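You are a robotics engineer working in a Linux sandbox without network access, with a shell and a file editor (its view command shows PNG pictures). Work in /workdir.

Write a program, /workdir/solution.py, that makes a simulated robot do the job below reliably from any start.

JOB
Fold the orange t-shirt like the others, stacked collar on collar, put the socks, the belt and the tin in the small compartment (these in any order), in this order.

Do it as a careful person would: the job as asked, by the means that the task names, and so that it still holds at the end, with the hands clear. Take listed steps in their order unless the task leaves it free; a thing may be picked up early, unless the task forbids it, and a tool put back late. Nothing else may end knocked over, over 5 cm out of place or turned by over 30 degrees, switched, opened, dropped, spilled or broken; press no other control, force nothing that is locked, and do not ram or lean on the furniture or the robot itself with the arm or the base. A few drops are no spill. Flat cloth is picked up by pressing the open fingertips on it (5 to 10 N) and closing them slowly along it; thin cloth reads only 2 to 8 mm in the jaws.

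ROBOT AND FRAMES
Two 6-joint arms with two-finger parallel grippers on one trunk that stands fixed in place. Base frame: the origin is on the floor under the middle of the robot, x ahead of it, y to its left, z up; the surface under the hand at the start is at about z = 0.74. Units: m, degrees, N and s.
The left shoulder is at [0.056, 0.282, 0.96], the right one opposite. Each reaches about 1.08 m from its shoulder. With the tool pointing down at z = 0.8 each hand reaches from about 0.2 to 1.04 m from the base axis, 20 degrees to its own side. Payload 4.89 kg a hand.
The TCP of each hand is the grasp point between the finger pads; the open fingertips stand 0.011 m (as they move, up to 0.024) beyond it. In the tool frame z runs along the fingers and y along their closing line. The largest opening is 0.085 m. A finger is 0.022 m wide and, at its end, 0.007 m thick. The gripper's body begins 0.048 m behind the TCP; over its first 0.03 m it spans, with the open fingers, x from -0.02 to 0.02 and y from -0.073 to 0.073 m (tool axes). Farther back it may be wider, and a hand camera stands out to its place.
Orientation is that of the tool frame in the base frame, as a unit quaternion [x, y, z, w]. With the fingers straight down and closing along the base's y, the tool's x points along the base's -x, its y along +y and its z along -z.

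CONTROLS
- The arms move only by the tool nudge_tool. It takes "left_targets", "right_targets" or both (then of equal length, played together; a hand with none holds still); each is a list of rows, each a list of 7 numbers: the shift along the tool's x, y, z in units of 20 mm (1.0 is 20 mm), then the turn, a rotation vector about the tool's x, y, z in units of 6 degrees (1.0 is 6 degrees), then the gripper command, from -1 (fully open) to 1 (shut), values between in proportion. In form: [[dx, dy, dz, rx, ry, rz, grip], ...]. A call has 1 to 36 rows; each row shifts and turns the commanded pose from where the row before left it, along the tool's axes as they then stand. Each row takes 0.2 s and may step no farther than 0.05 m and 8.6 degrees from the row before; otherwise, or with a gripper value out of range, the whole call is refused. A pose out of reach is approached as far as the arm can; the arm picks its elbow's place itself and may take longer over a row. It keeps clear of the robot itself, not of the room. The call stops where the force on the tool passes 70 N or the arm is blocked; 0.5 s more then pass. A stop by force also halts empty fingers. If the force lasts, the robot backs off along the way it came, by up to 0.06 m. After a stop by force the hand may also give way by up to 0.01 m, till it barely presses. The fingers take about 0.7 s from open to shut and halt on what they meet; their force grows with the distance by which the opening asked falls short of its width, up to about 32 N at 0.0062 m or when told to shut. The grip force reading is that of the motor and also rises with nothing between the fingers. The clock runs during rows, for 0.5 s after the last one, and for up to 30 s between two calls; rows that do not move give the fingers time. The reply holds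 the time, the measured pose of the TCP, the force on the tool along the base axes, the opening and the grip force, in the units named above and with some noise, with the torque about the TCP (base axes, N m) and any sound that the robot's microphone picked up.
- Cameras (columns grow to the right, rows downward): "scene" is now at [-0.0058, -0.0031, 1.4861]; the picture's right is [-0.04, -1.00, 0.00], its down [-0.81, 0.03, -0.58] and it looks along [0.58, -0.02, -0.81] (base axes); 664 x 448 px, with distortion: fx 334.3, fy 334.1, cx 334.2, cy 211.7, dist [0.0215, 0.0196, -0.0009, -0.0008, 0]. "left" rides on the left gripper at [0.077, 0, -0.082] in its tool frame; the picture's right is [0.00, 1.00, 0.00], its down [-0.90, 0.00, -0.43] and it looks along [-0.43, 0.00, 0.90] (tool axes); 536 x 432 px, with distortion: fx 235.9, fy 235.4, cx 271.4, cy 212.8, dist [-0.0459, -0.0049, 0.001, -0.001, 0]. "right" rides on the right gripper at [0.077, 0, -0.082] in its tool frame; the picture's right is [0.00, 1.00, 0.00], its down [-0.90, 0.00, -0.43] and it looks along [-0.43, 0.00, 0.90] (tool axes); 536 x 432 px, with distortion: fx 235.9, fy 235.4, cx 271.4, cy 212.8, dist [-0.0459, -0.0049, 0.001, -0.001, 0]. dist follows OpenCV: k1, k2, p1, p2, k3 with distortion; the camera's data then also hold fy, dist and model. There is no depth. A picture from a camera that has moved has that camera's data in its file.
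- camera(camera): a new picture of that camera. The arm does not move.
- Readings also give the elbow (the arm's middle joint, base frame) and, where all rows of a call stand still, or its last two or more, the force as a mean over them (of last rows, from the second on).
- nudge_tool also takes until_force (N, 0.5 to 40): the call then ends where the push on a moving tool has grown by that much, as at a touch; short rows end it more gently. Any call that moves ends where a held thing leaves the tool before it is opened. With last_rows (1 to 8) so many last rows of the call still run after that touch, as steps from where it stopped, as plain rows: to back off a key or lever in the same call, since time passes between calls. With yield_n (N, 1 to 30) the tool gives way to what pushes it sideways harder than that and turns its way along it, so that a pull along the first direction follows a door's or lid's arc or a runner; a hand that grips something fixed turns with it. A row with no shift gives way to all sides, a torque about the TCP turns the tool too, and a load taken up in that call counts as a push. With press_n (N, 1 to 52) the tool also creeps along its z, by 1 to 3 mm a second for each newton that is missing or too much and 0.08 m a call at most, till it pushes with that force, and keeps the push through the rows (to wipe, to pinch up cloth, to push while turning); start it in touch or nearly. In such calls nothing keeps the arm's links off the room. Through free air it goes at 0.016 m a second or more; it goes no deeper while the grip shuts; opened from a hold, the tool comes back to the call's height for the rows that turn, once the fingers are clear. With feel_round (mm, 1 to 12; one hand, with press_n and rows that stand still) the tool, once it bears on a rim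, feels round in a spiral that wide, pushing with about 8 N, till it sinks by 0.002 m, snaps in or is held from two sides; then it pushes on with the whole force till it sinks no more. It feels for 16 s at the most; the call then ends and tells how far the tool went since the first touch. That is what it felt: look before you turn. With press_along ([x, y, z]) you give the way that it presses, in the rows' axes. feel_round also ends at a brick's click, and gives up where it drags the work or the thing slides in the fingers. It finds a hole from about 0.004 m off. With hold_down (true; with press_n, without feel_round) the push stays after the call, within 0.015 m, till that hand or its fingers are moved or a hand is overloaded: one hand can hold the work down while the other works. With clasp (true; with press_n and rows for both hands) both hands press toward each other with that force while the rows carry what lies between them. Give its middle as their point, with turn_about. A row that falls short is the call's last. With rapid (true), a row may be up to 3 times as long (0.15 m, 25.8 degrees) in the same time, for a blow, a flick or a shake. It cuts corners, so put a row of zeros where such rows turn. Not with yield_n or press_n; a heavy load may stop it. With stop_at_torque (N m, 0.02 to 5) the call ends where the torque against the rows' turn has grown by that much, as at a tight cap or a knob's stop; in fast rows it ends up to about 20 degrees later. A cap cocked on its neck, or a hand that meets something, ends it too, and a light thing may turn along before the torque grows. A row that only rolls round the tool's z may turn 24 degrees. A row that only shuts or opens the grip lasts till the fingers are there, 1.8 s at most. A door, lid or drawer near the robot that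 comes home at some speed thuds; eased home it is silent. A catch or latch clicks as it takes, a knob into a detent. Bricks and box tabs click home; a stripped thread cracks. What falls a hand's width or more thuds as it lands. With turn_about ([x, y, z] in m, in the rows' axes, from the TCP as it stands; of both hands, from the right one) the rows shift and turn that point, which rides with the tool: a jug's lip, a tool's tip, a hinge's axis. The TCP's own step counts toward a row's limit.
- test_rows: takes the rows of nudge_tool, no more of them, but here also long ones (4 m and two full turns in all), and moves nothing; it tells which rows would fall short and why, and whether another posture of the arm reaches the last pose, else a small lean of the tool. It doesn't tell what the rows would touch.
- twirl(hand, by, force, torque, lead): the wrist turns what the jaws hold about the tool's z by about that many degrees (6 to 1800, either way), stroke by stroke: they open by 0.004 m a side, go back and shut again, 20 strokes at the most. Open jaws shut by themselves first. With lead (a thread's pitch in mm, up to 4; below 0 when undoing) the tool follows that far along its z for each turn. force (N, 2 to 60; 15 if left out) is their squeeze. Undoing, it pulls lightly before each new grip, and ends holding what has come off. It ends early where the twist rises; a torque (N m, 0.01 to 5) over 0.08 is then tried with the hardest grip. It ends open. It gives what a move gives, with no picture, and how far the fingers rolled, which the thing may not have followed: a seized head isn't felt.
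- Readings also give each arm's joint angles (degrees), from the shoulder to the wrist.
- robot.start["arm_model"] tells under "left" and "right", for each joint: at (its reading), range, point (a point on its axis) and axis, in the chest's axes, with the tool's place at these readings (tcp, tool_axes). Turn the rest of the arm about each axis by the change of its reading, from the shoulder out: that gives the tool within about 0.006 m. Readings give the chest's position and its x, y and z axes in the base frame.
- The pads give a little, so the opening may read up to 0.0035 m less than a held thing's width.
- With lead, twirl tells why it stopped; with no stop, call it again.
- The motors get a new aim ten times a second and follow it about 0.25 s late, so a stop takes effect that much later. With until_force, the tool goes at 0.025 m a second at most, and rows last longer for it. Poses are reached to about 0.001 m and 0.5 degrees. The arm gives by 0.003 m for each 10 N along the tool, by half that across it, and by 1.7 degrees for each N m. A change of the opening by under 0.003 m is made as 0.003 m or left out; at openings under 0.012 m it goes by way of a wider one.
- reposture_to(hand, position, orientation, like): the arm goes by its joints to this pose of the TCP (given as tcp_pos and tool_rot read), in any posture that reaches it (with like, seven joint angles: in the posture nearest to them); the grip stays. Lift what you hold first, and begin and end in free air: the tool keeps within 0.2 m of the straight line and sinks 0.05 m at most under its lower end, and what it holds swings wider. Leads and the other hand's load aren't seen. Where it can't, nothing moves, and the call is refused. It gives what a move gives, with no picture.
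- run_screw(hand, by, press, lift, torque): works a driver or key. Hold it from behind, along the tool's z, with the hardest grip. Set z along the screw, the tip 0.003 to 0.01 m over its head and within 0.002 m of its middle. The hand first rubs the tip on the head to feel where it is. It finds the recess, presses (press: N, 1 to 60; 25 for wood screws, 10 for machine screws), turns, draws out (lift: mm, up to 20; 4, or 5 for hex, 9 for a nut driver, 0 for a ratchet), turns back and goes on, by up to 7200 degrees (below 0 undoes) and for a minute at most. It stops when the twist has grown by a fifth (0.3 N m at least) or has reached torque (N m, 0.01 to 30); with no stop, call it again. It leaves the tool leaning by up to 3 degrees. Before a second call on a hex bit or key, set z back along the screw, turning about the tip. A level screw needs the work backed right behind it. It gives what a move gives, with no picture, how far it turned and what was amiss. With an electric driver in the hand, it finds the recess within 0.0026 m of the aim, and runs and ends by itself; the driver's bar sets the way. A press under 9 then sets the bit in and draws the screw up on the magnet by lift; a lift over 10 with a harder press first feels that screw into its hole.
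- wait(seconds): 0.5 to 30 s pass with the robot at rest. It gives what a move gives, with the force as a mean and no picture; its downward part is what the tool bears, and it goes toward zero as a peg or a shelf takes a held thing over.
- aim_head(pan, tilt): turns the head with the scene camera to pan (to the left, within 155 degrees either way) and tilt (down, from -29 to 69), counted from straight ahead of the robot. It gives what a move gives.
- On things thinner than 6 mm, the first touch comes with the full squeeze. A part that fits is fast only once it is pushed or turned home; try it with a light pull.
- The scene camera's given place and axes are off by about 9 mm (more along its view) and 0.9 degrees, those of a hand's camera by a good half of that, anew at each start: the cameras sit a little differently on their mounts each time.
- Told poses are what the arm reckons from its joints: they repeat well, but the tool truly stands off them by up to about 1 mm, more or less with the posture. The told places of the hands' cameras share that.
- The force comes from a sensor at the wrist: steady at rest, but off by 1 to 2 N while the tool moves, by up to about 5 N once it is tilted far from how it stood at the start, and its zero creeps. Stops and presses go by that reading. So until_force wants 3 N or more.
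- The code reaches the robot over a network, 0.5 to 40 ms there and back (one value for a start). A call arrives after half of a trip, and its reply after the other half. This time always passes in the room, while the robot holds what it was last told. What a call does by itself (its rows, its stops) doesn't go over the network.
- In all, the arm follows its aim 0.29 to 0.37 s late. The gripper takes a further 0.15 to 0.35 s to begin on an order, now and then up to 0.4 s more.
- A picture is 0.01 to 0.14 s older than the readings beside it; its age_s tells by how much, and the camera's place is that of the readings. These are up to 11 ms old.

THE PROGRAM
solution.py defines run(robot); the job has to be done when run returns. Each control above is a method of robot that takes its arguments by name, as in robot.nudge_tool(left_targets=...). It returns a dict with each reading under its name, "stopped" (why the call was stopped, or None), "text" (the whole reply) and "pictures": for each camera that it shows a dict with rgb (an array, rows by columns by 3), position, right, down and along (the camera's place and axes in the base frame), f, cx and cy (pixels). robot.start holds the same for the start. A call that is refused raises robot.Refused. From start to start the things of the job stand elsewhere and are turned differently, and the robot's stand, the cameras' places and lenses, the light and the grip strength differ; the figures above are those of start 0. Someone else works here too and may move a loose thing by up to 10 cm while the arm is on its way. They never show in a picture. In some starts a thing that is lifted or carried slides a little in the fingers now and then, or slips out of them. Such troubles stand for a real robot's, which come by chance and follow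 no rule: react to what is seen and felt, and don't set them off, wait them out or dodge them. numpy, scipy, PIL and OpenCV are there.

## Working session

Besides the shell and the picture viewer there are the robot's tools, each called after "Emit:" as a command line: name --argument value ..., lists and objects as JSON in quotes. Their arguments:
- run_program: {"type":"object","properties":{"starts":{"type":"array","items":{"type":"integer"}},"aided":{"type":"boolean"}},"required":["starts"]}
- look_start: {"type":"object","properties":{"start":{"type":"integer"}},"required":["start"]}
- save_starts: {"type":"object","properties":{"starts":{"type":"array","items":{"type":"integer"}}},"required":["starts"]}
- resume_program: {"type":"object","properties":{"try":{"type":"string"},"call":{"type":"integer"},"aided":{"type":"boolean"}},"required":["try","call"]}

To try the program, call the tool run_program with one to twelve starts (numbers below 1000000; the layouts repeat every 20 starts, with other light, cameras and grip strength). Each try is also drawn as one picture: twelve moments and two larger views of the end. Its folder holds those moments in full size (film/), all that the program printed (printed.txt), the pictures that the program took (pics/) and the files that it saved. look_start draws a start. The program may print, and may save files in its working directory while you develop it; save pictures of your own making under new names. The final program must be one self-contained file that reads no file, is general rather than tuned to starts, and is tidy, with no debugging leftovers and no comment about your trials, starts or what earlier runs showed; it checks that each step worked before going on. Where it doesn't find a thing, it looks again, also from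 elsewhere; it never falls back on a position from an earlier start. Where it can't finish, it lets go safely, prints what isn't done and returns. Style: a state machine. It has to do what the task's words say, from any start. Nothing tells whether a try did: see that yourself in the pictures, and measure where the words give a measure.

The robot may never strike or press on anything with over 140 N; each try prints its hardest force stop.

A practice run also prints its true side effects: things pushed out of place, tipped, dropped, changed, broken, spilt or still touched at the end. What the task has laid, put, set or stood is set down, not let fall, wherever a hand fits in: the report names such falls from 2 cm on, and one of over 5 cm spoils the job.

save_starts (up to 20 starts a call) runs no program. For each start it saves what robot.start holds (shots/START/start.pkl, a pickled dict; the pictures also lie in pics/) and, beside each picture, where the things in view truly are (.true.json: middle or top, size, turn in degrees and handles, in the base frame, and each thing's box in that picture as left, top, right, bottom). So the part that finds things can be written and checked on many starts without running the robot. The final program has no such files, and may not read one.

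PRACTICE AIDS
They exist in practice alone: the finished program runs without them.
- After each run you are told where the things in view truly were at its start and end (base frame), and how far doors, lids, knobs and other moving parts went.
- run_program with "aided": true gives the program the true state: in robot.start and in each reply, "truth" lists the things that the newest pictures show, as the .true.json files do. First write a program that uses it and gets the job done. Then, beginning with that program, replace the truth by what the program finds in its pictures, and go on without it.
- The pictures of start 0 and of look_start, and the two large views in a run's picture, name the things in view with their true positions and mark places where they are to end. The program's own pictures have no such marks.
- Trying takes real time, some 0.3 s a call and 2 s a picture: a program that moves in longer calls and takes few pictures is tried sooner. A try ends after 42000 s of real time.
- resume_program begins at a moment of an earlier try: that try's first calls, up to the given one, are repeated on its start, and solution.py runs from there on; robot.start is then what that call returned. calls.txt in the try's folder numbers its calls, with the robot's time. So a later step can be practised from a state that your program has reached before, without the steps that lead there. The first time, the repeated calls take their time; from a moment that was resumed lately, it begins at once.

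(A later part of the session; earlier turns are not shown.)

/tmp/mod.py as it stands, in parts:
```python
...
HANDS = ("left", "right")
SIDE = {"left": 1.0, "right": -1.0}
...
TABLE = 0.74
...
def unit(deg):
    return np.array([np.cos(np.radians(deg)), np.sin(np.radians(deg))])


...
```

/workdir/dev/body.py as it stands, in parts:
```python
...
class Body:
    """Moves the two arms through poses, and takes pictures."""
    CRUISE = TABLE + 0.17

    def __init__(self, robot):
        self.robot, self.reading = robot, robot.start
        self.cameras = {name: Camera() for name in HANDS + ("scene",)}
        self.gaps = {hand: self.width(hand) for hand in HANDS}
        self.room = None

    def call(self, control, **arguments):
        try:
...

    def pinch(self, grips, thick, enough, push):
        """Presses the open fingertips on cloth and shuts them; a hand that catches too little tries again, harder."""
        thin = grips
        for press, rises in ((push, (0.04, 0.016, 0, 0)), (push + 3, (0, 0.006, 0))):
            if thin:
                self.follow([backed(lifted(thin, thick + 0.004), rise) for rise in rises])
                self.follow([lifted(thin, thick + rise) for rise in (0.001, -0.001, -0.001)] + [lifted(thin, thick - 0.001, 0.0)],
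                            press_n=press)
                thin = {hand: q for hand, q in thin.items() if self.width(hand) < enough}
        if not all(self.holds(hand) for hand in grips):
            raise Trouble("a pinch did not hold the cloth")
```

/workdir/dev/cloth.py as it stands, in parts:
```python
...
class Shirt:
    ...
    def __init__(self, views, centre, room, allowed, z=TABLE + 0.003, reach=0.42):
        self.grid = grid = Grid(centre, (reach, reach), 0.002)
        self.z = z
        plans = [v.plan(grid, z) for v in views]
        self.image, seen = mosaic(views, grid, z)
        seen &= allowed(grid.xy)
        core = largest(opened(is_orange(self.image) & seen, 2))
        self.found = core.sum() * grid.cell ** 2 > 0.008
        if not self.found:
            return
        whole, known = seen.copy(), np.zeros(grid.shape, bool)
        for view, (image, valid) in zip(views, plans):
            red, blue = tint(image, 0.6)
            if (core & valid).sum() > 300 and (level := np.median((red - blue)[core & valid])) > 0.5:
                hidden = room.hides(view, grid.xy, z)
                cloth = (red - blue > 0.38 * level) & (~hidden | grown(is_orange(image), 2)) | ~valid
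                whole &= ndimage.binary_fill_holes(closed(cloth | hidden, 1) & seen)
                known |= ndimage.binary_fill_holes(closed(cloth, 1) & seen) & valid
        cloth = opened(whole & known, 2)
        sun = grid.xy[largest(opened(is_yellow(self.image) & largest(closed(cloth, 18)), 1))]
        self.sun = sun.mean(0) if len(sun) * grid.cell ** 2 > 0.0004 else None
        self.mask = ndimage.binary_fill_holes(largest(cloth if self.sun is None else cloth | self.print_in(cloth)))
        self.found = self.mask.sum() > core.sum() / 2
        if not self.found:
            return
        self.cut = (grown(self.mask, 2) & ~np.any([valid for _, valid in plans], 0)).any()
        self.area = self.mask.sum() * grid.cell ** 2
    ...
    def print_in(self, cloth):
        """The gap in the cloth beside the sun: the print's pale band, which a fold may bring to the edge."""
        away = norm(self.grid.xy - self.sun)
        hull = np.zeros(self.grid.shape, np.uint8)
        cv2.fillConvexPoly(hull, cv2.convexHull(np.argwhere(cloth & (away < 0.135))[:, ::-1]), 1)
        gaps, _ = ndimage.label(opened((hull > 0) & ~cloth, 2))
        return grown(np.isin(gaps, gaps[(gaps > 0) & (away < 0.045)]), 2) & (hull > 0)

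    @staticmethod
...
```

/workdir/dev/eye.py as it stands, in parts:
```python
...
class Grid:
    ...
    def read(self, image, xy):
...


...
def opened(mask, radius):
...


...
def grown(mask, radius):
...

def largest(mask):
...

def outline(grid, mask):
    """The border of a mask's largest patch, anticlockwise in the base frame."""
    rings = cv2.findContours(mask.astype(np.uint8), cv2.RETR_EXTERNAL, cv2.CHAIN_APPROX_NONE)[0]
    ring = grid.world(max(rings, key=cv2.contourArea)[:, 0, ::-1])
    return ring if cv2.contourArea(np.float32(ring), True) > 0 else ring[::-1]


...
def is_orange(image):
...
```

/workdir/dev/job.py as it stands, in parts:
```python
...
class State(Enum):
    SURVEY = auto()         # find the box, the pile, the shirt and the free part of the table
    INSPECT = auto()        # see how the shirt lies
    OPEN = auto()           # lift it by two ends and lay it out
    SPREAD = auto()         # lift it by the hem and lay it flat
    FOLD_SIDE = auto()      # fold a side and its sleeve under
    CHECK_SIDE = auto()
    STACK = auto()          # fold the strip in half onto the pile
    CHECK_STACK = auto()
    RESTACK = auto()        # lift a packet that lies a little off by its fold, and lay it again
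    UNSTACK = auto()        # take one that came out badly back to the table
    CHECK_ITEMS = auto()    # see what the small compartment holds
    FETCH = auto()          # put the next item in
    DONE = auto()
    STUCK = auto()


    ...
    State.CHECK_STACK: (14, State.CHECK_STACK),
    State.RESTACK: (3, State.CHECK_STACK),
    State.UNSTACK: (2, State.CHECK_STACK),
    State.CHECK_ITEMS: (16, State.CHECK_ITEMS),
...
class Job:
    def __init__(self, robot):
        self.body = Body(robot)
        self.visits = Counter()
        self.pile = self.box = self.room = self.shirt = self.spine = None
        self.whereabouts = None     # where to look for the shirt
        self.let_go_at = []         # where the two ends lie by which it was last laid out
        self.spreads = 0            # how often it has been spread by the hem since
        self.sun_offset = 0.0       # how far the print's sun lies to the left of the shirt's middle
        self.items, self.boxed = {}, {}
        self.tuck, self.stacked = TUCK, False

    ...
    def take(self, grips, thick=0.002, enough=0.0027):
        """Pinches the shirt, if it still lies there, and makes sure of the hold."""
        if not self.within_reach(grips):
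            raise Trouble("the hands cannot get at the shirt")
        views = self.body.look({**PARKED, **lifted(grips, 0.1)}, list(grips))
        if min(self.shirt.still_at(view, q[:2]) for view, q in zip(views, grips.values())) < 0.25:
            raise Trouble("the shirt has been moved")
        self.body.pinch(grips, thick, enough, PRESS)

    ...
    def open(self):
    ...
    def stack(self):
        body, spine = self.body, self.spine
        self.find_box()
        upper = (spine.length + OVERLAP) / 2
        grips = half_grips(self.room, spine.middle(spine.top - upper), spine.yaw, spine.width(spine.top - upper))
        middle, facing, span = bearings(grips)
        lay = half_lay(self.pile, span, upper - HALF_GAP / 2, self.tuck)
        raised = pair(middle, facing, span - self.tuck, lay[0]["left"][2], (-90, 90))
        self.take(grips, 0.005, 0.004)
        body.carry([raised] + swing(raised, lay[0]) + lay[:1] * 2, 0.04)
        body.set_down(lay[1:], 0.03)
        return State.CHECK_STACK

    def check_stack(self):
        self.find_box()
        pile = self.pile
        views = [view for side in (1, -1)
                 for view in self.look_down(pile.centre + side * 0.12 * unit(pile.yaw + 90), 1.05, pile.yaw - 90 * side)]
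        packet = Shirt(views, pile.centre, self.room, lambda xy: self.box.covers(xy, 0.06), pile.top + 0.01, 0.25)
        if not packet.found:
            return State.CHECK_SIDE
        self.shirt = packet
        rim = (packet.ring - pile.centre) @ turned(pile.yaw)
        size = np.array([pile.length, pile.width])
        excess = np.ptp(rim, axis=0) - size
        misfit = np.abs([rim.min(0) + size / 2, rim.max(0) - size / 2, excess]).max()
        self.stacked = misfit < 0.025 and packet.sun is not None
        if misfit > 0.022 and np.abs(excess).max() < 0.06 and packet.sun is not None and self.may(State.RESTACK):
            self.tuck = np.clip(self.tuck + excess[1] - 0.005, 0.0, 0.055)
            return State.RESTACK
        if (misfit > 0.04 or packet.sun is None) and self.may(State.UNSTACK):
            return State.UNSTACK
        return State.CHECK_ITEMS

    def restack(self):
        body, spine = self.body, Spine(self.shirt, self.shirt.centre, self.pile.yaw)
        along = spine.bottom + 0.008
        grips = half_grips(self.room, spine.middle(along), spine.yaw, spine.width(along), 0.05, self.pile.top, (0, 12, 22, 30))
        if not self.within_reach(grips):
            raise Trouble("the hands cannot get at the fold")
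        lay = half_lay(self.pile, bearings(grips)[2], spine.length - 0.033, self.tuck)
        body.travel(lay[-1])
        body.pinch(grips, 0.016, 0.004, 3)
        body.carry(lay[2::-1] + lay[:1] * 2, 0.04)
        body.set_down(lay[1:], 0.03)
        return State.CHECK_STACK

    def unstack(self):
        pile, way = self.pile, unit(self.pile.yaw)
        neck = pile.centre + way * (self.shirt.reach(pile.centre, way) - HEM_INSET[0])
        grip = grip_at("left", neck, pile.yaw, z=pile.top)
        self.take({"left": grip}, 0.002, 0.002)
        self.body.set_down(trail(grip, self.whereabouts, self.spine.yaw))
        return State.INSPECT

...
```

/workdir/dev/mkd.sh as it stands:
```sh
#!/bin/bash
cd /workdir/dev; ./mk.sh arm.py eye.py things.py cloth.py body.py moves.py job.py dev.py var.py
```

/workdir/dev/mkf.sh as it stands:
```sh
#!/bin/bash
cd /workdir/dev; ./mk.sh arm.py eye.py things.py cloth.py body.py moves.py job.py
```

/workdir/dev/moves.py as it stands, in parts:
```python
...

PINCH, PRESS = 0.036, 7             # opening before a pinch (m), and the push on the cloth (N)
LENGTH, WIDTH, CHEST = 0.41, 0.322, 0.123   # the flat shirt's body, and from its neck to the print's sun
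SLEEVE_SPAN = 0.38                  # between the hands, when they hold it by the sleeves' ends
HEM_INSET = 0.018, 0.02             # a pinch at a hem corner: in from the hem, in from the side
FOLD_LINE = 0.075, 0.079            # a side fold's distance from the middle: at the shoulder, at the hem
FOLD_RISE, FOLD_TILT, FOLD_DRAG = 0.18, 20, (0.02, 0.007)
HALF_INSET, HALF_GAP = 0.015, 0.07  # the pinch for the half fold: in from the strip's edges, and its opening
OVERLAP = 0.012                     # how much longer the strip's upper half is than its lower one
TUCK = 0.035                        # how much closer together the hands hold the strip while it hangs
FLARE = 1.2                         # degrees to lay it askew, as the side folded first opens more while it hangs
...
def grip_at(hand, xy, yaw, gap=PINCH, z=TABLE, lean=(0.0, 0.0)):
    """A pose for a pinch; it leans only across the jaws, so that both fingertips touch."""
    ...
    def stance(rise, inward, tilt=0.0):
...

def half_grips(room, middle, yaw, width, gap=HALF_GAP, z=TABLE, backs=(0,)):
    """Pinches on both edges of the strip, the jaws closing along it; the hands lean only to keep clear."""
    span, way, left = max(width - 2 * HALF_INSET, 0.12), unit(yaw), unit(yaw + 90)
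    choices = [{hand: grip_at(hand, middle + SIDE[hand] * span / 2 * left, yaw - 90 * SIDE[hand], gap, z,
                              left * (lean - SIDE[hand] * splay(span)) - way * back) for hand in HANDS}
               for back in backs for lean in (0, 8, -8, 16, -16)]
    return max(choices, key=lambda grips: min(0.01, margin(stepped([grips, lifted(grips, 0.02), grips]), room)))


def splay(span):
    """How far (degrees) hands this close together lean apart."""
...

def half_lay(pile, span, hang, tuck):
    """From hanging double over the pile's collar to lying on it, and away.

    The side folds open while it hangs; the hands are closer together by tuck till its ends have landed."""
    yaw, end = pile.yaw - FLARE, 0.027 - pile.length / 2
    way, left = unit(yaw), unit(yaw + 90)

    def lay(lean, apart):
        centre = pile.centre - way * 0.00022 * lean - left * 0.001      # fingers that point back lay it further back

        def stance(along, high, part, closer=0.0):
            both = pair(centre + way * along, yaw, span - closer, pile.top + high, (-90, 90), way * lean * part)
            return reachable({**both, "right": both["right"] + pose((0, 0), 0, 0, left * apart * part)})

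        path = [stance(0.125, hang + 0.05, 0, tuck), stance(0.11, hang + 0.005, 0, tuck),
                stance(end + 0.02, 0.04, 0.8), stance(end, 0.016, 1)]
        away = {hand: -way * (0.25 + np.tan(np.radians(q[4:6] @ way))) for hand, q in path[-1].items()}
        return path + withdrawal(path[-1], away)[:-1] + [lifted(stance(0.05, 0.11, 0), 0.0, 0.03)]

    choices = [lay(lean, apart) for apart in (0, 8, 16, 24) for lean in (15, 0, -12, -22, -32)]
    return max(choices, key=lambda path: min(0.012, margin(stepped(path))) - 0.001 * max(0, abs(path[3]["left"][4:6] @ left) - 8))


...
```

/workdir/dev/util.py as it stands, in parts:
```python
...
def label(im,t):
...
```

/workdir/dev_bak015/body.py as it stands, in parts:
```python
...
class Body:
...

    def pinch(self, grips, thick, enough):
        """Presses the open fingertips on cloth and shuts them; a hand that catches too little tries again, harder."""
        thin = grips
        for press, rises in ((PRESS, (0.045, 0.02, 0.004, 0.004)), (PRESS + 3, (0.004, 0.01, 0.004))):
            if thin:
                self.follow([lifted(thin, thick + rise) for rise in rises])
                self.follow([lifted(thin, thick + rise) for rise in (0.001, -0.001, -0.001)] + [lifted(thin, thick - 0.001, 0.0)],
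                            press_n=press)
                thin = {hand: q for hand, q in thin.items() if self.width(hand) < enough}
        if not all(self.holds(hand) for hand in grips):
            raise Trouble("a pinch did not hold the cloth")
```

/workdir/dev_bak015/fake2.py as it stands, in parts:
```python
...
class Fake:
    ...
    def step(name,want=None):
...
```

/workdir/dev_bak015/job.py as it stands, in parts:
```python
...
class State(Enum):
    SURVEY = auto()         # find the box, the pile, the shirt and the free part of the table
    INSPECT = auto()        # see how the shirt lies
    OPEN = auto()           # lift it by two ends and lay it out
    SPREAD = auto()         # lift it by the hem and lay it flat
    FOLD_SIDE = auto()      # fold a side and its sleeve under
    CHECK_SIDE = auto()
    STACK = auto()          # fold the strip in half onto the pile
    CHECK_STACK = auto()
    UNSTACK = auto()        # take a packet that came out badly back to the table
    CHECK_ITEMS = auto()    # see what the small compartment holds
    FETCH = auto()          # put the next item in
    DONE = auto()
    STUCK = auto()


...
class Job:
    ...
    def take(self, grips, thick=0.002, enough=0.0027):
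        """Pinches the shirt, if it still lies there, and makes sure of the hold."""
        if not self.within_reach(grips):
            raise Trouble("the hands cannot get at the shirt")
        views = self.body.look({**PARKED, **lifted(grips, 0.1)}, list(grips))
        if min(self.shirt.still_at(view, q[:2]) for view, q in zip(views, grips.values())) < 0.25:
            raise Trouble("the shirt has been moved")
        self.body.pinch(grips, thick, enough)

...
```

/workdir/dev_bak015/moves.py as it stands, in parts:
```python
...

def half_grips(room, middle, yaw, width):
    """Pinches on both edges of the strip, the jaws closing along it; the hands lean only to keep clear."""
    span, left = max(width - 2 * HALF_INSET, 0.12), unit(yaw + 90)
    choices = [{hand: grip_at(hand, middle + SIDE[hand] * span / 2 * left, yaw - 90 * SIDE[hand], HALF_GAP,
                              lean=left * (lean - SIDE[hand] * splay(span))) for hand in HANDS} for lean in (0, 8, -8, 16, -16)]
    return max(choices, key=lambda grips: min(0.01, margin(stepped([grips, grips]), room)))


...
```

View /tmp/a.png

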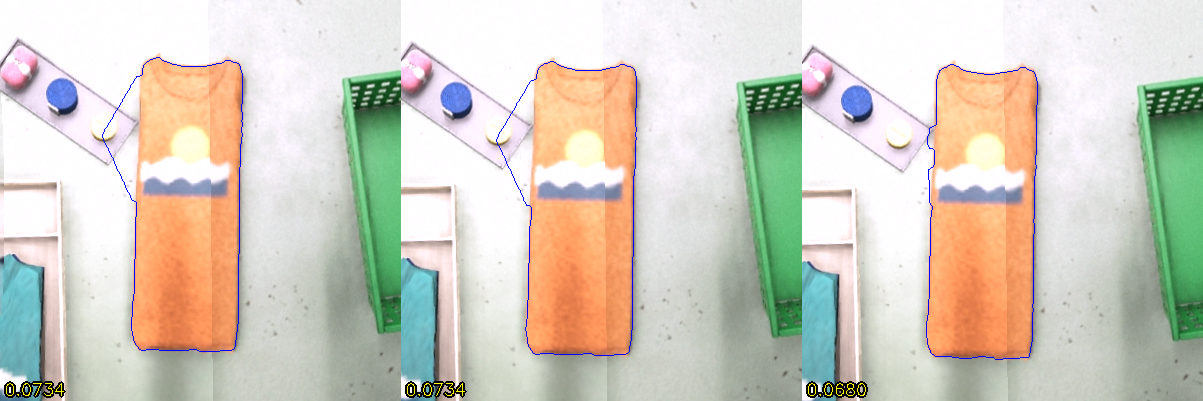

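```bash
cd /workdir/runs; ls 015_start100 | head -20; cat 015_start100/printed.txt | head; ls 015_start100/*.txt 015_start100/*.json 2>/dev/null; tail -3 015_start100/calls.txt | cut -c1-300; cat ../dev/t32.py; cat ../dev/fake2.py; cat ../dev/arm.py
```

```text
calls.txt
film
film.png
pics
printed.txt
solution.py
Done.
015_start100/calls.txt
015_start100/printed.txt
114 197.6 s nudge_tool
115 197.6 s camera
116 200.7 s nudge_tool
from v3 import *
run=sys.argv[1]; nth=int(sys.argv[2]); ims=[]; half=0.16
exec(open('var.py').read().split('if START')[0])
for s in sorted(sys.argv[3:],key=lambda s:_V.get(int(s),(0,0))[nth]):
    S=setup(run,s); C=[x for x in S if x['name']=='check_stack']
    if len(C)<=nth: continue
    st=C[nth]; l=[x for x in st['lines'] if 'check_stack (' in x][0]
    k=[x for x in S if x['name']=='check_side'][-1]; ks=[x for x in k['lines'] if 'check_side (' in x][0]
    print(s,_V.get(int(s)),l.split('size)')[1],ks[ks.index(' L '):ks.index(' max')] if nth==0 else '')
    p=truth(int(s))['folded t-shirt']; yaw=m.nearest(p['yaw']+90,0,180); g=m.Grid(p['centre'],(half,half),half/160,yaw); im,_=m.mosaic(st['views'][1:3],g,0.80)
    im=np.uint8(np.clip(im,0,255)); a=np.int32(g.middle-np.array([0.1145,0.0945])/g.cell); b=np.int32(g.middle+np.array([0.1145,0.0945])/g.cell); cv2.rectangle(im,tuple(a[::-1].tolist()),tuple(b[::-1].tolist()),(0,0,255),1)
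    ims.append(label(up(im),f"{s} {_V.get(int(s))}"))
sheet(ims,4,f'/tmp/{"ab"[nth]}.png')
"""dry run of the dev solution: real survey pictures, then drawn shirts; checks reach/clearance of every row"""
import sys, os, glob, json, pickle, numpy as np, cv2, importlib.util
from scipy.spatial.transform import Rotation
from lib import truth, pic
class Refused(Exception): pass
def rect(t,g=0):
    a=np.radians(t['yaw']); u=np.array([np.cos(a),np.sin(a)]); v=np.array([-u[1],u[0]]); c=np.array(t['centre'][:2]); s=t['size']
    return np.array([c+i*u*(s[0]/2+g)+j*v*(s[1]/2+g) for i,j in ((1,1),(1,-1),(-1,-1),(-1,1))])
class Fake:
    Refused=Refused
    def __init__(s,st,m):
        s.start=pickle.load(open(f'/workdir/shots/{st}/start.pkl','rb')); s.r=dict(s.start); s.m=m; s.worst=[]; s.tag=''; s.w=0.005
    def nudge_tool(s,left_targets=None,right_targets=None,rapid=False,**kw):
        k=3 if rapid else 1; m=s.m; R_={h:[] for h in m.HANDS}; b=s.job.body
        n=len(left_targets or right_targets); assert n<=36
        for i in range(n):
            for h,rows in (('left',left_targets),('right',right_targets)):
                if rows:
                    r=np.array(rows[i]); p=np.array(s.r[h+'_tcp_pos']); R=Rotation.from_quat(s.r[h+'_tool_rot'])
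                    assert np.linalg.norm(r[:3])*0.02<=0.05*k and np.linalg.norm(r[3:6])*6<=8.6*k and abs(r[6])<=1,(s.tag,h,r)
                    s.r[h+'_tcp_pos']=list(p+R.apply(r[:3]*0.02)); s.r[h+'_tool_rot']=list((R*Rotation.from_rotvec(r[3:6]*6,degrees=True)).as_quat()); s.r[h+'_grip_width']=max(s.w,(1-r[6])/2*0.085)
                b.reading=s.r; q=b.at(h); q[6]=s.r[h+'_grip_width']; R_[h].append(q)
        R_={h:np.array(v) for h,v in R_.items()}
        sl=min(m.ARMS[h].slack(R_[h]).min() for h in m.HANDS); cl=m.clearance(R_['left'],R_['right']).min(); rm=min(b.room.room_for_hand(h,R_[h]) for h in m.HANDS) if b.room else 1
        lean=max(m.norm(r[:,4:6]).max() for r in R_.values())
        if sl<0 or cl<0.008 or (rm<0.003 and s.tag!='fetch') or lean>42: s.worst.append(f"{s.tag}:{'T' if rapid else ''}n{n} sl{sl:.3f} cl{cl:.3f} rm{rm:.3f} lean{lean:.0f}")
        s.r['time_s']+=n*0.2+0.5
        return dict(s.r)
    def wait(s,seconds): s.r['time_s']+=seconds; return dict(s.r)
def load():
    sp=importlib.util.spec_from_file_location('sol','/workdir/solution.py'); m=importlib.util.module_from_spec(sp); sp.loader.exec_module(m); return m
def dry(st,typeA):
    os.makedirs(f'/tmp/x_start{st}',exist_ok=True); os.chdir(f'/tmp/x_start{st}'); open('log.txt','w')
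    m=load(); m.TUCK=float(os.environ.get('TUCK',m.TUCK)); f=Fake(st%20,m); job=m.Job(f); f.job=job; T=truth(st)
    pics=sorted(glob.glob(f'/workdir/runs/009_start{st}/pics/*[lr]???*.png')); pics=[p for p in pics if not os.path.basename(p).startswith('000')][:9]
    def view(s,c): return m.View(pic(pics.pop(0)),s.cameras[c]) if pics else None
    m.Body.view=view; m.Shirt.still_at=lambda *a:1.0; m.shows_print=lambda *a:0.007*typeA
    plans=[]; bp=m.best_place
    def best(*a): r=bp(*a); plans.append(r); return r
    m.best_place=best
    def draw(c,yaw,poly,sun):
        sh=m.Shirt.__new__(m.Shirt); g=sh.grid=m.Grid(c,(0.42,0.42),0.002); P=np.vstack([poly[0],np.array(poly[1])[::-1]*[1,-1]])@m.turned(yaw).T+c
        sh.mask=cv2.fillPoly(np.zeros(g.shape,np.uint8),[np.int32(np.round(g.cells(P))[:,::-1])],1)>0; sh.found=True; sh.cut=False; sh.area=sh.mask.sum()*4e-6; sh.centre=g.xy[sh.mask].mean(0)
        ring=m.outline(g,sh.mask); walk=np.r_[0,np.cumsum(m.norm(np.diff(ring,axis=0)))]; sh.ring=np.stack([np.interp(np.arange(0,walk[-1],0.002),walk,k) for k in ring.T],1); sh.sun=c+m.unit(yaw)*sun; return sh
    FL=[(-.21,.16),(.03,.157),(.02,.195),(.09,.235),(.18,.15),(.2,.06)]; ST=[(-.21,m.FOLD_LINE[1]+.003),(.2,m.FOLD_LINE[0]+.003)]; L1=[(-.15,.15),(.07,.15),(.1,.21),(.14,.2)]
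    def obs(shape,sun,k):
        def o():
            job.body.look({h:m.pose(np.clip(plans[k][0],[0.36,-0.3],[0.75,0.3])+[0,m.SIDE[h]*0.1],1.06,-90*m.SIDE[h]) for h in m.HANDS})
            job.shirt=draw(*plans[k],shape,sun); return job.shirt
        job.observe=o
    def step(name,want=None):
        f.tag=name; job.visits[m.State[name.upper()]]+=name!='survey' or 1; r=getattr(job,name)(); assert want is None or r.name==want,(name,r)
    step('survey','OPEN'); m.Box.track=lambda *a:True
    step('open'); obs((L1,L1),0.12,0 if typeA else 1); step('inspect','SPREAD'); step('spread'); obs((FL,FL),0.077,2); step('inspect','FOLD_SIDE'); step('fold_side')
    obs((ST,FL),0.077,2); step('check_side','FOLD_SIDE'); step('fold_side'); obs((ST,ST),0.077,2); step('check_side','STACK'); step('stack')
    PK=[(-.11,.08),(.1,.095)]; job.shirt=draw(job.pile.centre,job.pile.yaw,(PK,PK),-0.03); job.body.travel(m.PARKED); step('restack'); job.whereabouts=plans[2][0]; step('unstack')
    its=dict(job.items); f.w=0.04; job.find_items=lambda *a:dict(its)
    for n in m.ITEMS:
        step('fetch'); it=its[n]; it.centre=job.body.at('left')[:2]; job.boxed[n]=it
    L=open('log.txt').read().splitlines()
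    print(st,'A' if typeA else 'B',f"t={f.r['time_s']:.0f}",[x.split('best_place')[1].replace('array','') for x in L if 'best_place' in x],'\n   ',f.worst)
for st in map(int,sys.argv[1:]): dry(st,st%20 in (0,2,3,5,6,8,10,11,16,18))
"""Folds the orange t-shirt onto the pile in the gift box, then puts the socks, the belt and the tin in its small compartment.

The shirt is lifted by two ends and laid out, spread by its hem with the print up, folded under along both
sides, and laid on the pile hanging double from its middle. Class Job is the state machine; every step is
checked with the hands' cameras or the fingers before the next one begins.
"""
from collections import Counter
from enum import Enum, auto

import cv2
import numpy as np
from scipy import ndimage
from scipy.optimize import least_squares
from scipy.spatial.transform import Rotation

HANDS = ("left", "right")
SIDE = {"left": 1.0, "right": -1.0}
UP = np.array([0.0, 0.0, 1.0])
TABLE = 0.74
TIP = 0.0235            # fingertips beyond the TCP, nearly shut
FULL = 0.085            # largest opening
TRUNK = 0.24            # the fingertips come no nearer to the robot's axis
UPPER_BALLS, HAND_BALLS = 8, 10     # of an arm's spheres, the first cover the upper arm and the last the hand


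# ---------------------------------------------------------------- geometry

def unit(deg):
    return np.array([np.cos(np.radians(deg)), np.sin(np.radians(deg))])


def heading(v):
    return float(np.degrees(np.arctan2(v[1], v[0])))


def nearest(angle, to, period=360.0):
    return (angle - to + period / 2) % period - period / 2 + to


def turned(deg):
    """Columns: the heading and its left normal."""
    return np.array([unit(deg), unit(deg + 90)]).T


def norm(v):
    return np.linalg.norm(v, axis=-1)


def pose(xy, z, yaw, lean=(0.0, 0.0), gap=0.0):
    """A hand's pose: fingertip place, yaw, lean (degrees, the way the fingers point), opening.

    At yaw 0 the jaws close along y and the camera is on the robot's side."""
    return np.array([xy[0], xy[1], z, yaw, lean[0], lean[1], gap], float)


def moved(q, rise=0.0, shift=(0.0, 0.0), gap=None):
    return np.r_[q[:2] + shift, q[2] + rise, q[3:6], q[6] if gap is None else gap]


def frames(poses):
    """TCP places and tool axes of an array of poses."""
    q = np.atleast_2d(poses)
    lean = Rotation.from_rotvec(np.c_[q[:, 5], -q[:, 4], np.zeros(len(q))], degrees=True)
    axes = (lean * Rotation.from_rotvec(q[:, 3:4] * UP, degrees=True)).as_matrix() * [-1.0, 1.0, -1.0]
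    return q[:, :3] - TIP * axes[:, :, 2], axes


class Arm:
    """Closed-form model of one arm, elbow up."""
    UPPER, FORE, OFFSET, WRIST, TOOL = 0.425, 0.392, 0.134, 0.1, 0.242

    def __init__(self, hand):
        self.side = SIDE[hand]
        self.base = np.array([0.06, 0.42 * self.side, 0.96])

    def chain(self, poses):
        tcp, axes = frames(poses)
        centre = tcp - self.TOOL * axes[:, :, 2]
        out = centre - self.base
        radius = np.maximum(norm(out[:, :2]), self.OFFSET + 1e-3)
        bearing = np.arctan2(out[:, 1], out[:, 0]) + self.side * np.arcsin(self.OFFSET / radius)
        ahead = np.c_[np.cos(bearing), np.sin(bearing), np.zeros(len(tcp))]
        across = np.cross(UP, ahead)
        link = np.cross(axes[:, :, 2], across)
        link /= np.maximum(norm(link), 1e-6)[:, None]
        wrist = centre - self.WRIST * link
        far, high = ((wrist - self.base) * ahead).sum(1), wrist[:, 2] - self.base[2]
        span = np.hypot(far, high)
        bend = np.arccos(np.clip((span ** 2 + self.UPPER ** 2 - self.FORE ** 2) / (2 * span * self.UPPER), -1, 1))
        rise = np.arctan2(high, far) + bend
        elbow = self.base + self.UPPER * (np.cos(rise)[:, None] * ahead + np.sin(rise)[:, None] * UP)
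        return dict(tcp=tcp, axes=axes, centre=centre, wrist=wrist, elbow=elbow, span=span, far=far,
                    inward=-self.side * across, bearing=np.degrees(bearing))

    def slack(self, poses):
        """How far (m) each pose lies inside the arm's reach, folded or stretched."""
        c = self.chain(poses)
        roll = np.abs(np.atleast_2d(poses)[:, 3] - c["bearing"])
        return np.minimum.reduce([0.805 - c["span"], c["span"] - 0.175, c["far"] - 0.03, (168 - roll) / 300])

    def balls(self, poses):
        """Spheres that cover the arm and the hand: centres (poses, spheres, 3) and radii."""
        c = self.chain(poses)
        outer = c["wrist"] - 0.127 * c["inward"]
        upper = 0.138 * c["inward"]
        links = [(self.base + upper, c["elbow"] + upper, [0.084, 0.075, 0.058, 0.055, 0.055, 0.062, 0.082, 0.084]),
                 (c["elbow"], outer, [0.05] * 8), (outer, c["wrist"] + 0.02 * c["inward"], [0.05] * 3),
                 (c["wrist"], c["centre"], [0.05] * 3)]
        points = [a + (b - a) * t for a, b, sizes in links for t in np.linspace(0, 1, len(sizes))]
        radii = [r for _, _, sizes in links for r in sizes]
        wide = 0.03 + 0.22 * np.atleast_2d(poses)[:, 6]
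        for x, y, z, r in ((0, 0, -0.26, 0.048), (0, 0, -0.2, 0.045), (0, 0, -0.15, 0.043), (0, 0, -0.1, 0.042),
                           (0, 1, -0.06, 0.028), (0, -1, -0.06, 0.028), (0, 0.6, 0, 0.016), (0, -0.6, 0, 0.016),
                           (0.085, 0, -0.092, 0.028), (-0.043, 0, -0.12, 0.022)):
            ax = c["axes"]
            points.append(c["tcp"] + x * ax[:, :, 0] + (y * wide)[:, None] * ax[:, :, 1] + z * ax[:, :, 2])
            radii.append(r)
        return np.stack(points, 1), np.array(radii)

    def unwound(self, q):
        """The same pose with its yaw inside the wrist's range."""
        q = np.array(q, float)
        q[3] = nearest(q[3], self.chain(q)["bearing"][0])
        return q

    def leaning(self, q, axis=None, want=0.008):
        """The pose, leant as little as brings it within reach (only along axis, if given)."""
        if self.slack(q)[0] >= want:
            return q
        ways = [axis, -axis] if axis is not None else [unit(a) for a in range(0, 360, 15)]
        tries = np.array([q + pose((0, 0), 0, 0, w * a) for a in range(3, 58, 3) for w in ways])
        tries = tries[norm(tries[:, 4:6]) <= 62]
        slack = self.slack(tries)
        return tries[np.argmax(slack >= want) if slack.max() >= want else np.argmax(slack)]


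ARMS = {hand: Arm(hand) for hand in HANDS}


def clearance(left, right):
    """For each pair of poses, the least gap (m) between the arms, or between a hand and its own arm."""
    def gap(one, other, first=slice(None), second=slice(None)):
        (a, ra), (b, rb) = one, other
        return (norm(a[:, first, None] - b[:, None, second]) - ra[first, None] - rb[second]).min((1, 2))

    arms = ARMS["left"].balls(left), ARMS["right"].balls(right)
    return np.min([gap(*arms)] + [gap(arm, arm, slice(UPPER_BALLS), slice(-HAND_BALLS, None)) for arm in arms], 0)


def stepped(path, step=0.045, turn=7.5):
    """Cuts a path, a list of stances {hand: pose}, into rows for each hand; its first stance is left out."""
    rows = {hand: [] for hand in path[0]}
    for before, after in zip(path, path[1:]):
        moves = np.abs([after[hand] - before[hand] for hand in rows])
        tilt = norm(moves[:, 4:6])
        spin = np.hypot(moves[:, 3], tilt) + 0.3 * np.minimum(moves[:, 3], tilt)
        count = int(np.ceil(max(norm(moves[:, :3]).max() / step, spin.max() / turn, 0.5)))
        for hand in rows:
            rows[hand] += list(np.linspace(before[hand], after[hand], count + 1)[1:])
    return {hand: np.array(r) for hand, r in rows.items()}


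def margin(rows, room=None):
    """Least room (m) to the limits of reach, between the arms and to the things, over rows for both hands."""
    gaps = [min(ARMS[hand].slack(rows[hand]).min() + 0.01, norm(rows[hand][:, :2]).min() - TRUNK) for hand in HANDS]
    if room:
        gaps += [room.room_for_hand(hand, rows[hand]) + 0.005 for hand in HANDS]
    return min(clearance(rows["left"], rows["right"]).min(), *gaps)
```

```bash
cd /workdir/dev; mkdir -p ../dev_bak016; cp *.py ../dev_bak016/; python3 - <<'E'
import re
def sub(f,a,b):
    s=open(f).read(); assert s.count(a)==1,(f,a,s.count(a)); open(f,'w').write(s.replace(a,b))
sub('job.py','''    RESTACK = auto()        # lift a packet that lies a little off by its fold, and lay it again
    UNSTACK = auto()        # take one that came out badly back to the table
''','''    UNSTACK = auto()        # take a packet that came out badly back to the table
''')
sub('job.py','''    State.RESTACK: (3, State.CHECK_STACK),
''','')
sub('job.py','self.tuck, self.stacked = TUCK, False','self.stacked = False')
sub('job.py','self.body.pinch(grips, thick, enough, PRESS)','self.body.pinch(grips, thick, enough)')
sub('job.py','upper - HALF_GAP / 2, self.tuck)','upper - HALF_GAP / 2)')
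sub('job.py','span - self.tuck,','span - TUCK,')
s=open('job.py').read()
a=s.index('        if misfit > 0.022 and'); b=s.index('        if (misfit > 0.04 or')
s=s[:a]+s[b:]
a=s.index('    def restack(self):'); b=s.index('    def unstack(self):')
s=s[:a]+s[b:]; open('job.py','w').write(s)
sub('moves.py','''PINCH, PRESS = 0.036, 7             # opening before a pinch (m), and the push on the cloth (N)
''','''PINCH = 0.036                       # the opening before a pinch
''')
sub('body.py','''    CRUISE = TABLE + 0.17
''','''    CRUISE = TABLE + 0.17       # the height at which empty hands travel
    PRESS = 7                   # the push (N) on cloth for a pinch
''')
sub('body.py','def pinch(self, grips, thick, enough, push):','def pinch(self, grips, thick, enough):')
sub('body.py','((push, (0.04, 0.016, 0, 0)), (push + 3, (0, 0.006, 0)))','((self.PRESS, (0.04, 0.016, 0, 0)), (self.PRESS + 3, (0, 0.006, 0)))')
sub('moves.py','FOLD_LINE = 0.075, 0.079 ','FOLD_LINE = 0.077, 0.081 ')
sub('moves.py','TUCK = 0.035 ','TUCK = 0.034 ')
sub('moves.py','def half_grips(room, middle, yaw, width, gap=HALF_GAP, z=TABLE, backs=(0,)):','def half_grips(room, middle, yaw, width):')
sub('moves.py','''    span, way, left = max(width - 2 * HALF_INSET, 0.12), unit(yaw), unit(yaw + 90)
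    choices = [{hand: grip_at(hand, middle + SIDE[hand] * span / 2 * left, yaw - 90 * SIDE[hand], gap, z,
                              left * (lean - SIDE[hand] * splay(span)) - way * back) for hand in HANDS}
               for back in backs for lean in (0, 8, -8, 16, -16)]
''','''    span, left = max(width - 2 * HALF_INSET, 0.12), unit(yaw + 90)
    choices = [{hand: grip_at(hand, middle + SIDE[hand] * span / 2 * left, yaw - 90 * SIDE[hand], HALF_GAP,
                              lean=left * (lean - SIDE[hand] * splay(span))) for hand in HANDS}
               for lean in (0, 8, -8, 16, -16)]
''')
sub('moves.py','def half_lay(pile, span, hang, tuck):','def half_lay(pile, span, hang):')
sub('moves.py','closer together by tuck till','closer together till')
sub('moves.py','0.027 - pile.length / 2','0.031 - pile.length / 2')
sub('moves.py','[stance(0.125, hang + 0.05, 0, tuck), stance(0.11, hang + 0.005, 0, tuck),','[stance(0.127, hang + 0.05, 0, TUCK), stance(0.112, hang + 0.005, 0, TUCK),')
sub('cloth.py','''        core = largest(opened(is_orange(self.image) & seen, 2))
''','''        orange = opened(is_orange(self.image) & seen, 2)
        core = largest(orange)
''')
sub('cloth.py','cloth = opened(whole & known, 2)','cloth = meeting(opened(whole & known, 2), orange)')
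sub('cloth.py','''        gaps, _ = ndimage.label(opened((hull > 0) & ~cloth, 2))
        return grown(np.isin(gaps, gaps[(gaps > 0) & (away < 0.045)]), 2) & (hull > 0)
''','''        return grown(meeting(opened((hull > 0) & ~cloth, 2), away < 0.045), 2) & (hull > 0)
''')
sub('eye.py','''def outline(grid, mask):''','''def meeting(mask, other):
    """The patches of a mask that overlap another one."""
    labels, _ = ndimage.label(mask)
    return np.isin(labels, labels[mask & other])


def outline(grid, mask):''')
sub('fake2.py',"step('restack'); ","")
E
echo "" > var.py; python3 t33.py; ./mkd.sh; time python3 fake2.py 62 69 78 70 72 77 71 73 75 67 76 61 2>&1 | cut -c1-400
```

```text
[np.float64(0.0683), np.float64(0.0683), np.float64(0.0683), np.float64(0.0683), np.float64(0.0683), np.float64(0.0683), np.float64(0.0683), np.float64(0.0683), np.float64(0.0683), np.float64(0.0682), np.float64(0.0682), np.float64(0.0682), np.float64(0.0682), np.float64(0.0682), np.float64(0.0682), np.float64(0.0682), np.float64(0.0682), np.float64(0.0682), np.float64(0.0681), np.float64(0.0681), np.float64(0.0681), np.float64(0.0681), np.float64(0.0681), np.float64(0.068)]
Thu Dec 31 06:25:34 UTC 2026
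62 A t=131 [' (0.4s): (([ 0.6 , -0.06]), -70) room 0.040 cost 0.012', ' (0.3s): (([ 0.58, -0.02]), 98) room 0.025 cost 0.010', ' (0.2s): (([ 0.6 , -0.02]), 5) room 0.016 cost 0.000'] 
    []
69 B t=134 [' (0.6s): (([ 0.46, -0.1 ]), -40) room -0.007 cost 0.003', ' (0.4s): (([0.54, 0.02]), 98) room -0.007 cost 0.000', ' (0.9s): (([0.62, 0.01]), 5) room -0.010 cost 0.000'] 
    []
78 A t=129 [' (1.0s): (([ 0.78, -0.04]), 60) room 0.022 cost 0.015', ' (0.9s): (([ 0.5 , -0.02]), 98) room 0.005 cost 0.000', ' (1.5s): (([ 0.58, -0.03]), 0) room 0.005 cost 0.000'] 
    []
70 A t=139 [' (1.6s): (([0.72, 0.04]), -90) room 0.015 cost 0.018', ' (0.2s): (([0.48, 0.08]), 90) room 0.015 cost 0.000', ' (6.2s): (([0.48, 0.02]), 20) room -0.010 cost 0.000'] 
    []
72 B t=135 [' (0.7s): (([0.78, 0.05]), 20) room 0.043 cost 0.000', ' (0.9s): (([0.58, 0.  ]), -98) room 0.045 cost 0.000', ' (3.6s): (([0.62, 0.01]), -10) room 0.035 cost 0.000'] 
    []
77 B t=132 [' (0.4s): (([ 0.58, -0.07]), -70) room 0.025 cost 0.012', ' (0.2s): (([ 0.52, -0.03]), 82) room 0.015 cost 0.004', ' (0.3s): (([ 0.54, -0.06]), 5) room 0.010 cost 0.000'] 
    []
71 A t=133 [' (1.4s): (([ 0.6, -0.1]), -70) room 0.030 cost 0.012', ' (0.1s): (([ 0.6 , -0.02]), 90) room 0.045 cost 0.000', ' (3.7s): (([ 0.66, -0.05]), 5) room 0.020 cost 0.005'] 
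    []
73 B t=138 [' (0.3s): (([ 0.64, -0.02]), -30) room 0.057 cost 0.000', ' (1.4s): (([ 0.68, -0.01]), 98) room 0.040 cost 0.006', ' (0.3s): (([ 0.6 , -0.02]), 0) room 0.030 cost 0.000'] 
    ['spread:n29 sl0.009 cl0.004 rm0.030 lean25', 'stack:n23 sl0.014 cl0.020 rm0.128 lean42']
75 B t=134 [' (0.2s): (([0.52, 0.08]), 30) room 0.071 cost 0.000', ' (0.4s): (([0.5 , 0.09]), 90) room 0.060 cost 0.000', ' (1.5s): (([0.52, 0.05]), 30) room 0.049 cost 0.000'] 
    []
67 B t=133 [' (1.9s): (([ 0.78, -0.08]), 20) room 0.045 cost 0.004', ' (0.2s): (([ 0.5 , -0.11]), 90) room 0.050 cost 0.000', ' (1.6s): (([ 0.58, -0.12]), 0) room 0.043 cost 0.000'] 
    []
76 A t=127 [' (0.4s): (([ 0.46, -0.17]), -30) room 0.021 cost 0.000', ' (0.3s): (([ 0.42, -0.14]), 75) room 0.010 cost 0.000', ' (0.3s): (([ 0.48, -0.1 ]), 10) room 0.020 cost 0.000'] 
    []
61 B t=137 [' (0.3s): (([ 0.6 , -0.09]), -30) room 0.030 cost 0.000', ' (0.1s): (([ 0.56, -0.02]), 90) room 0.030 cost 0.000', ' (1.6s): (([ 0.62, -0.09]), 40) room 0.015 cost 0.003'] 
    []
real	1m59.374s
user	1m59.043s
sys	0m2.280s
```

```bash
cd /workdir/dev; ./mkf.sh; mkdir -p ../dev_bak017; cp *.py ../dev_bak017/; grep -n "tuck\|RESTACK\|restack" ../solution.py; wc -l ../solution.py
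```

```text
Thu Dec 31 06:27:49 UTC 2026
1561 ../solution.py
```

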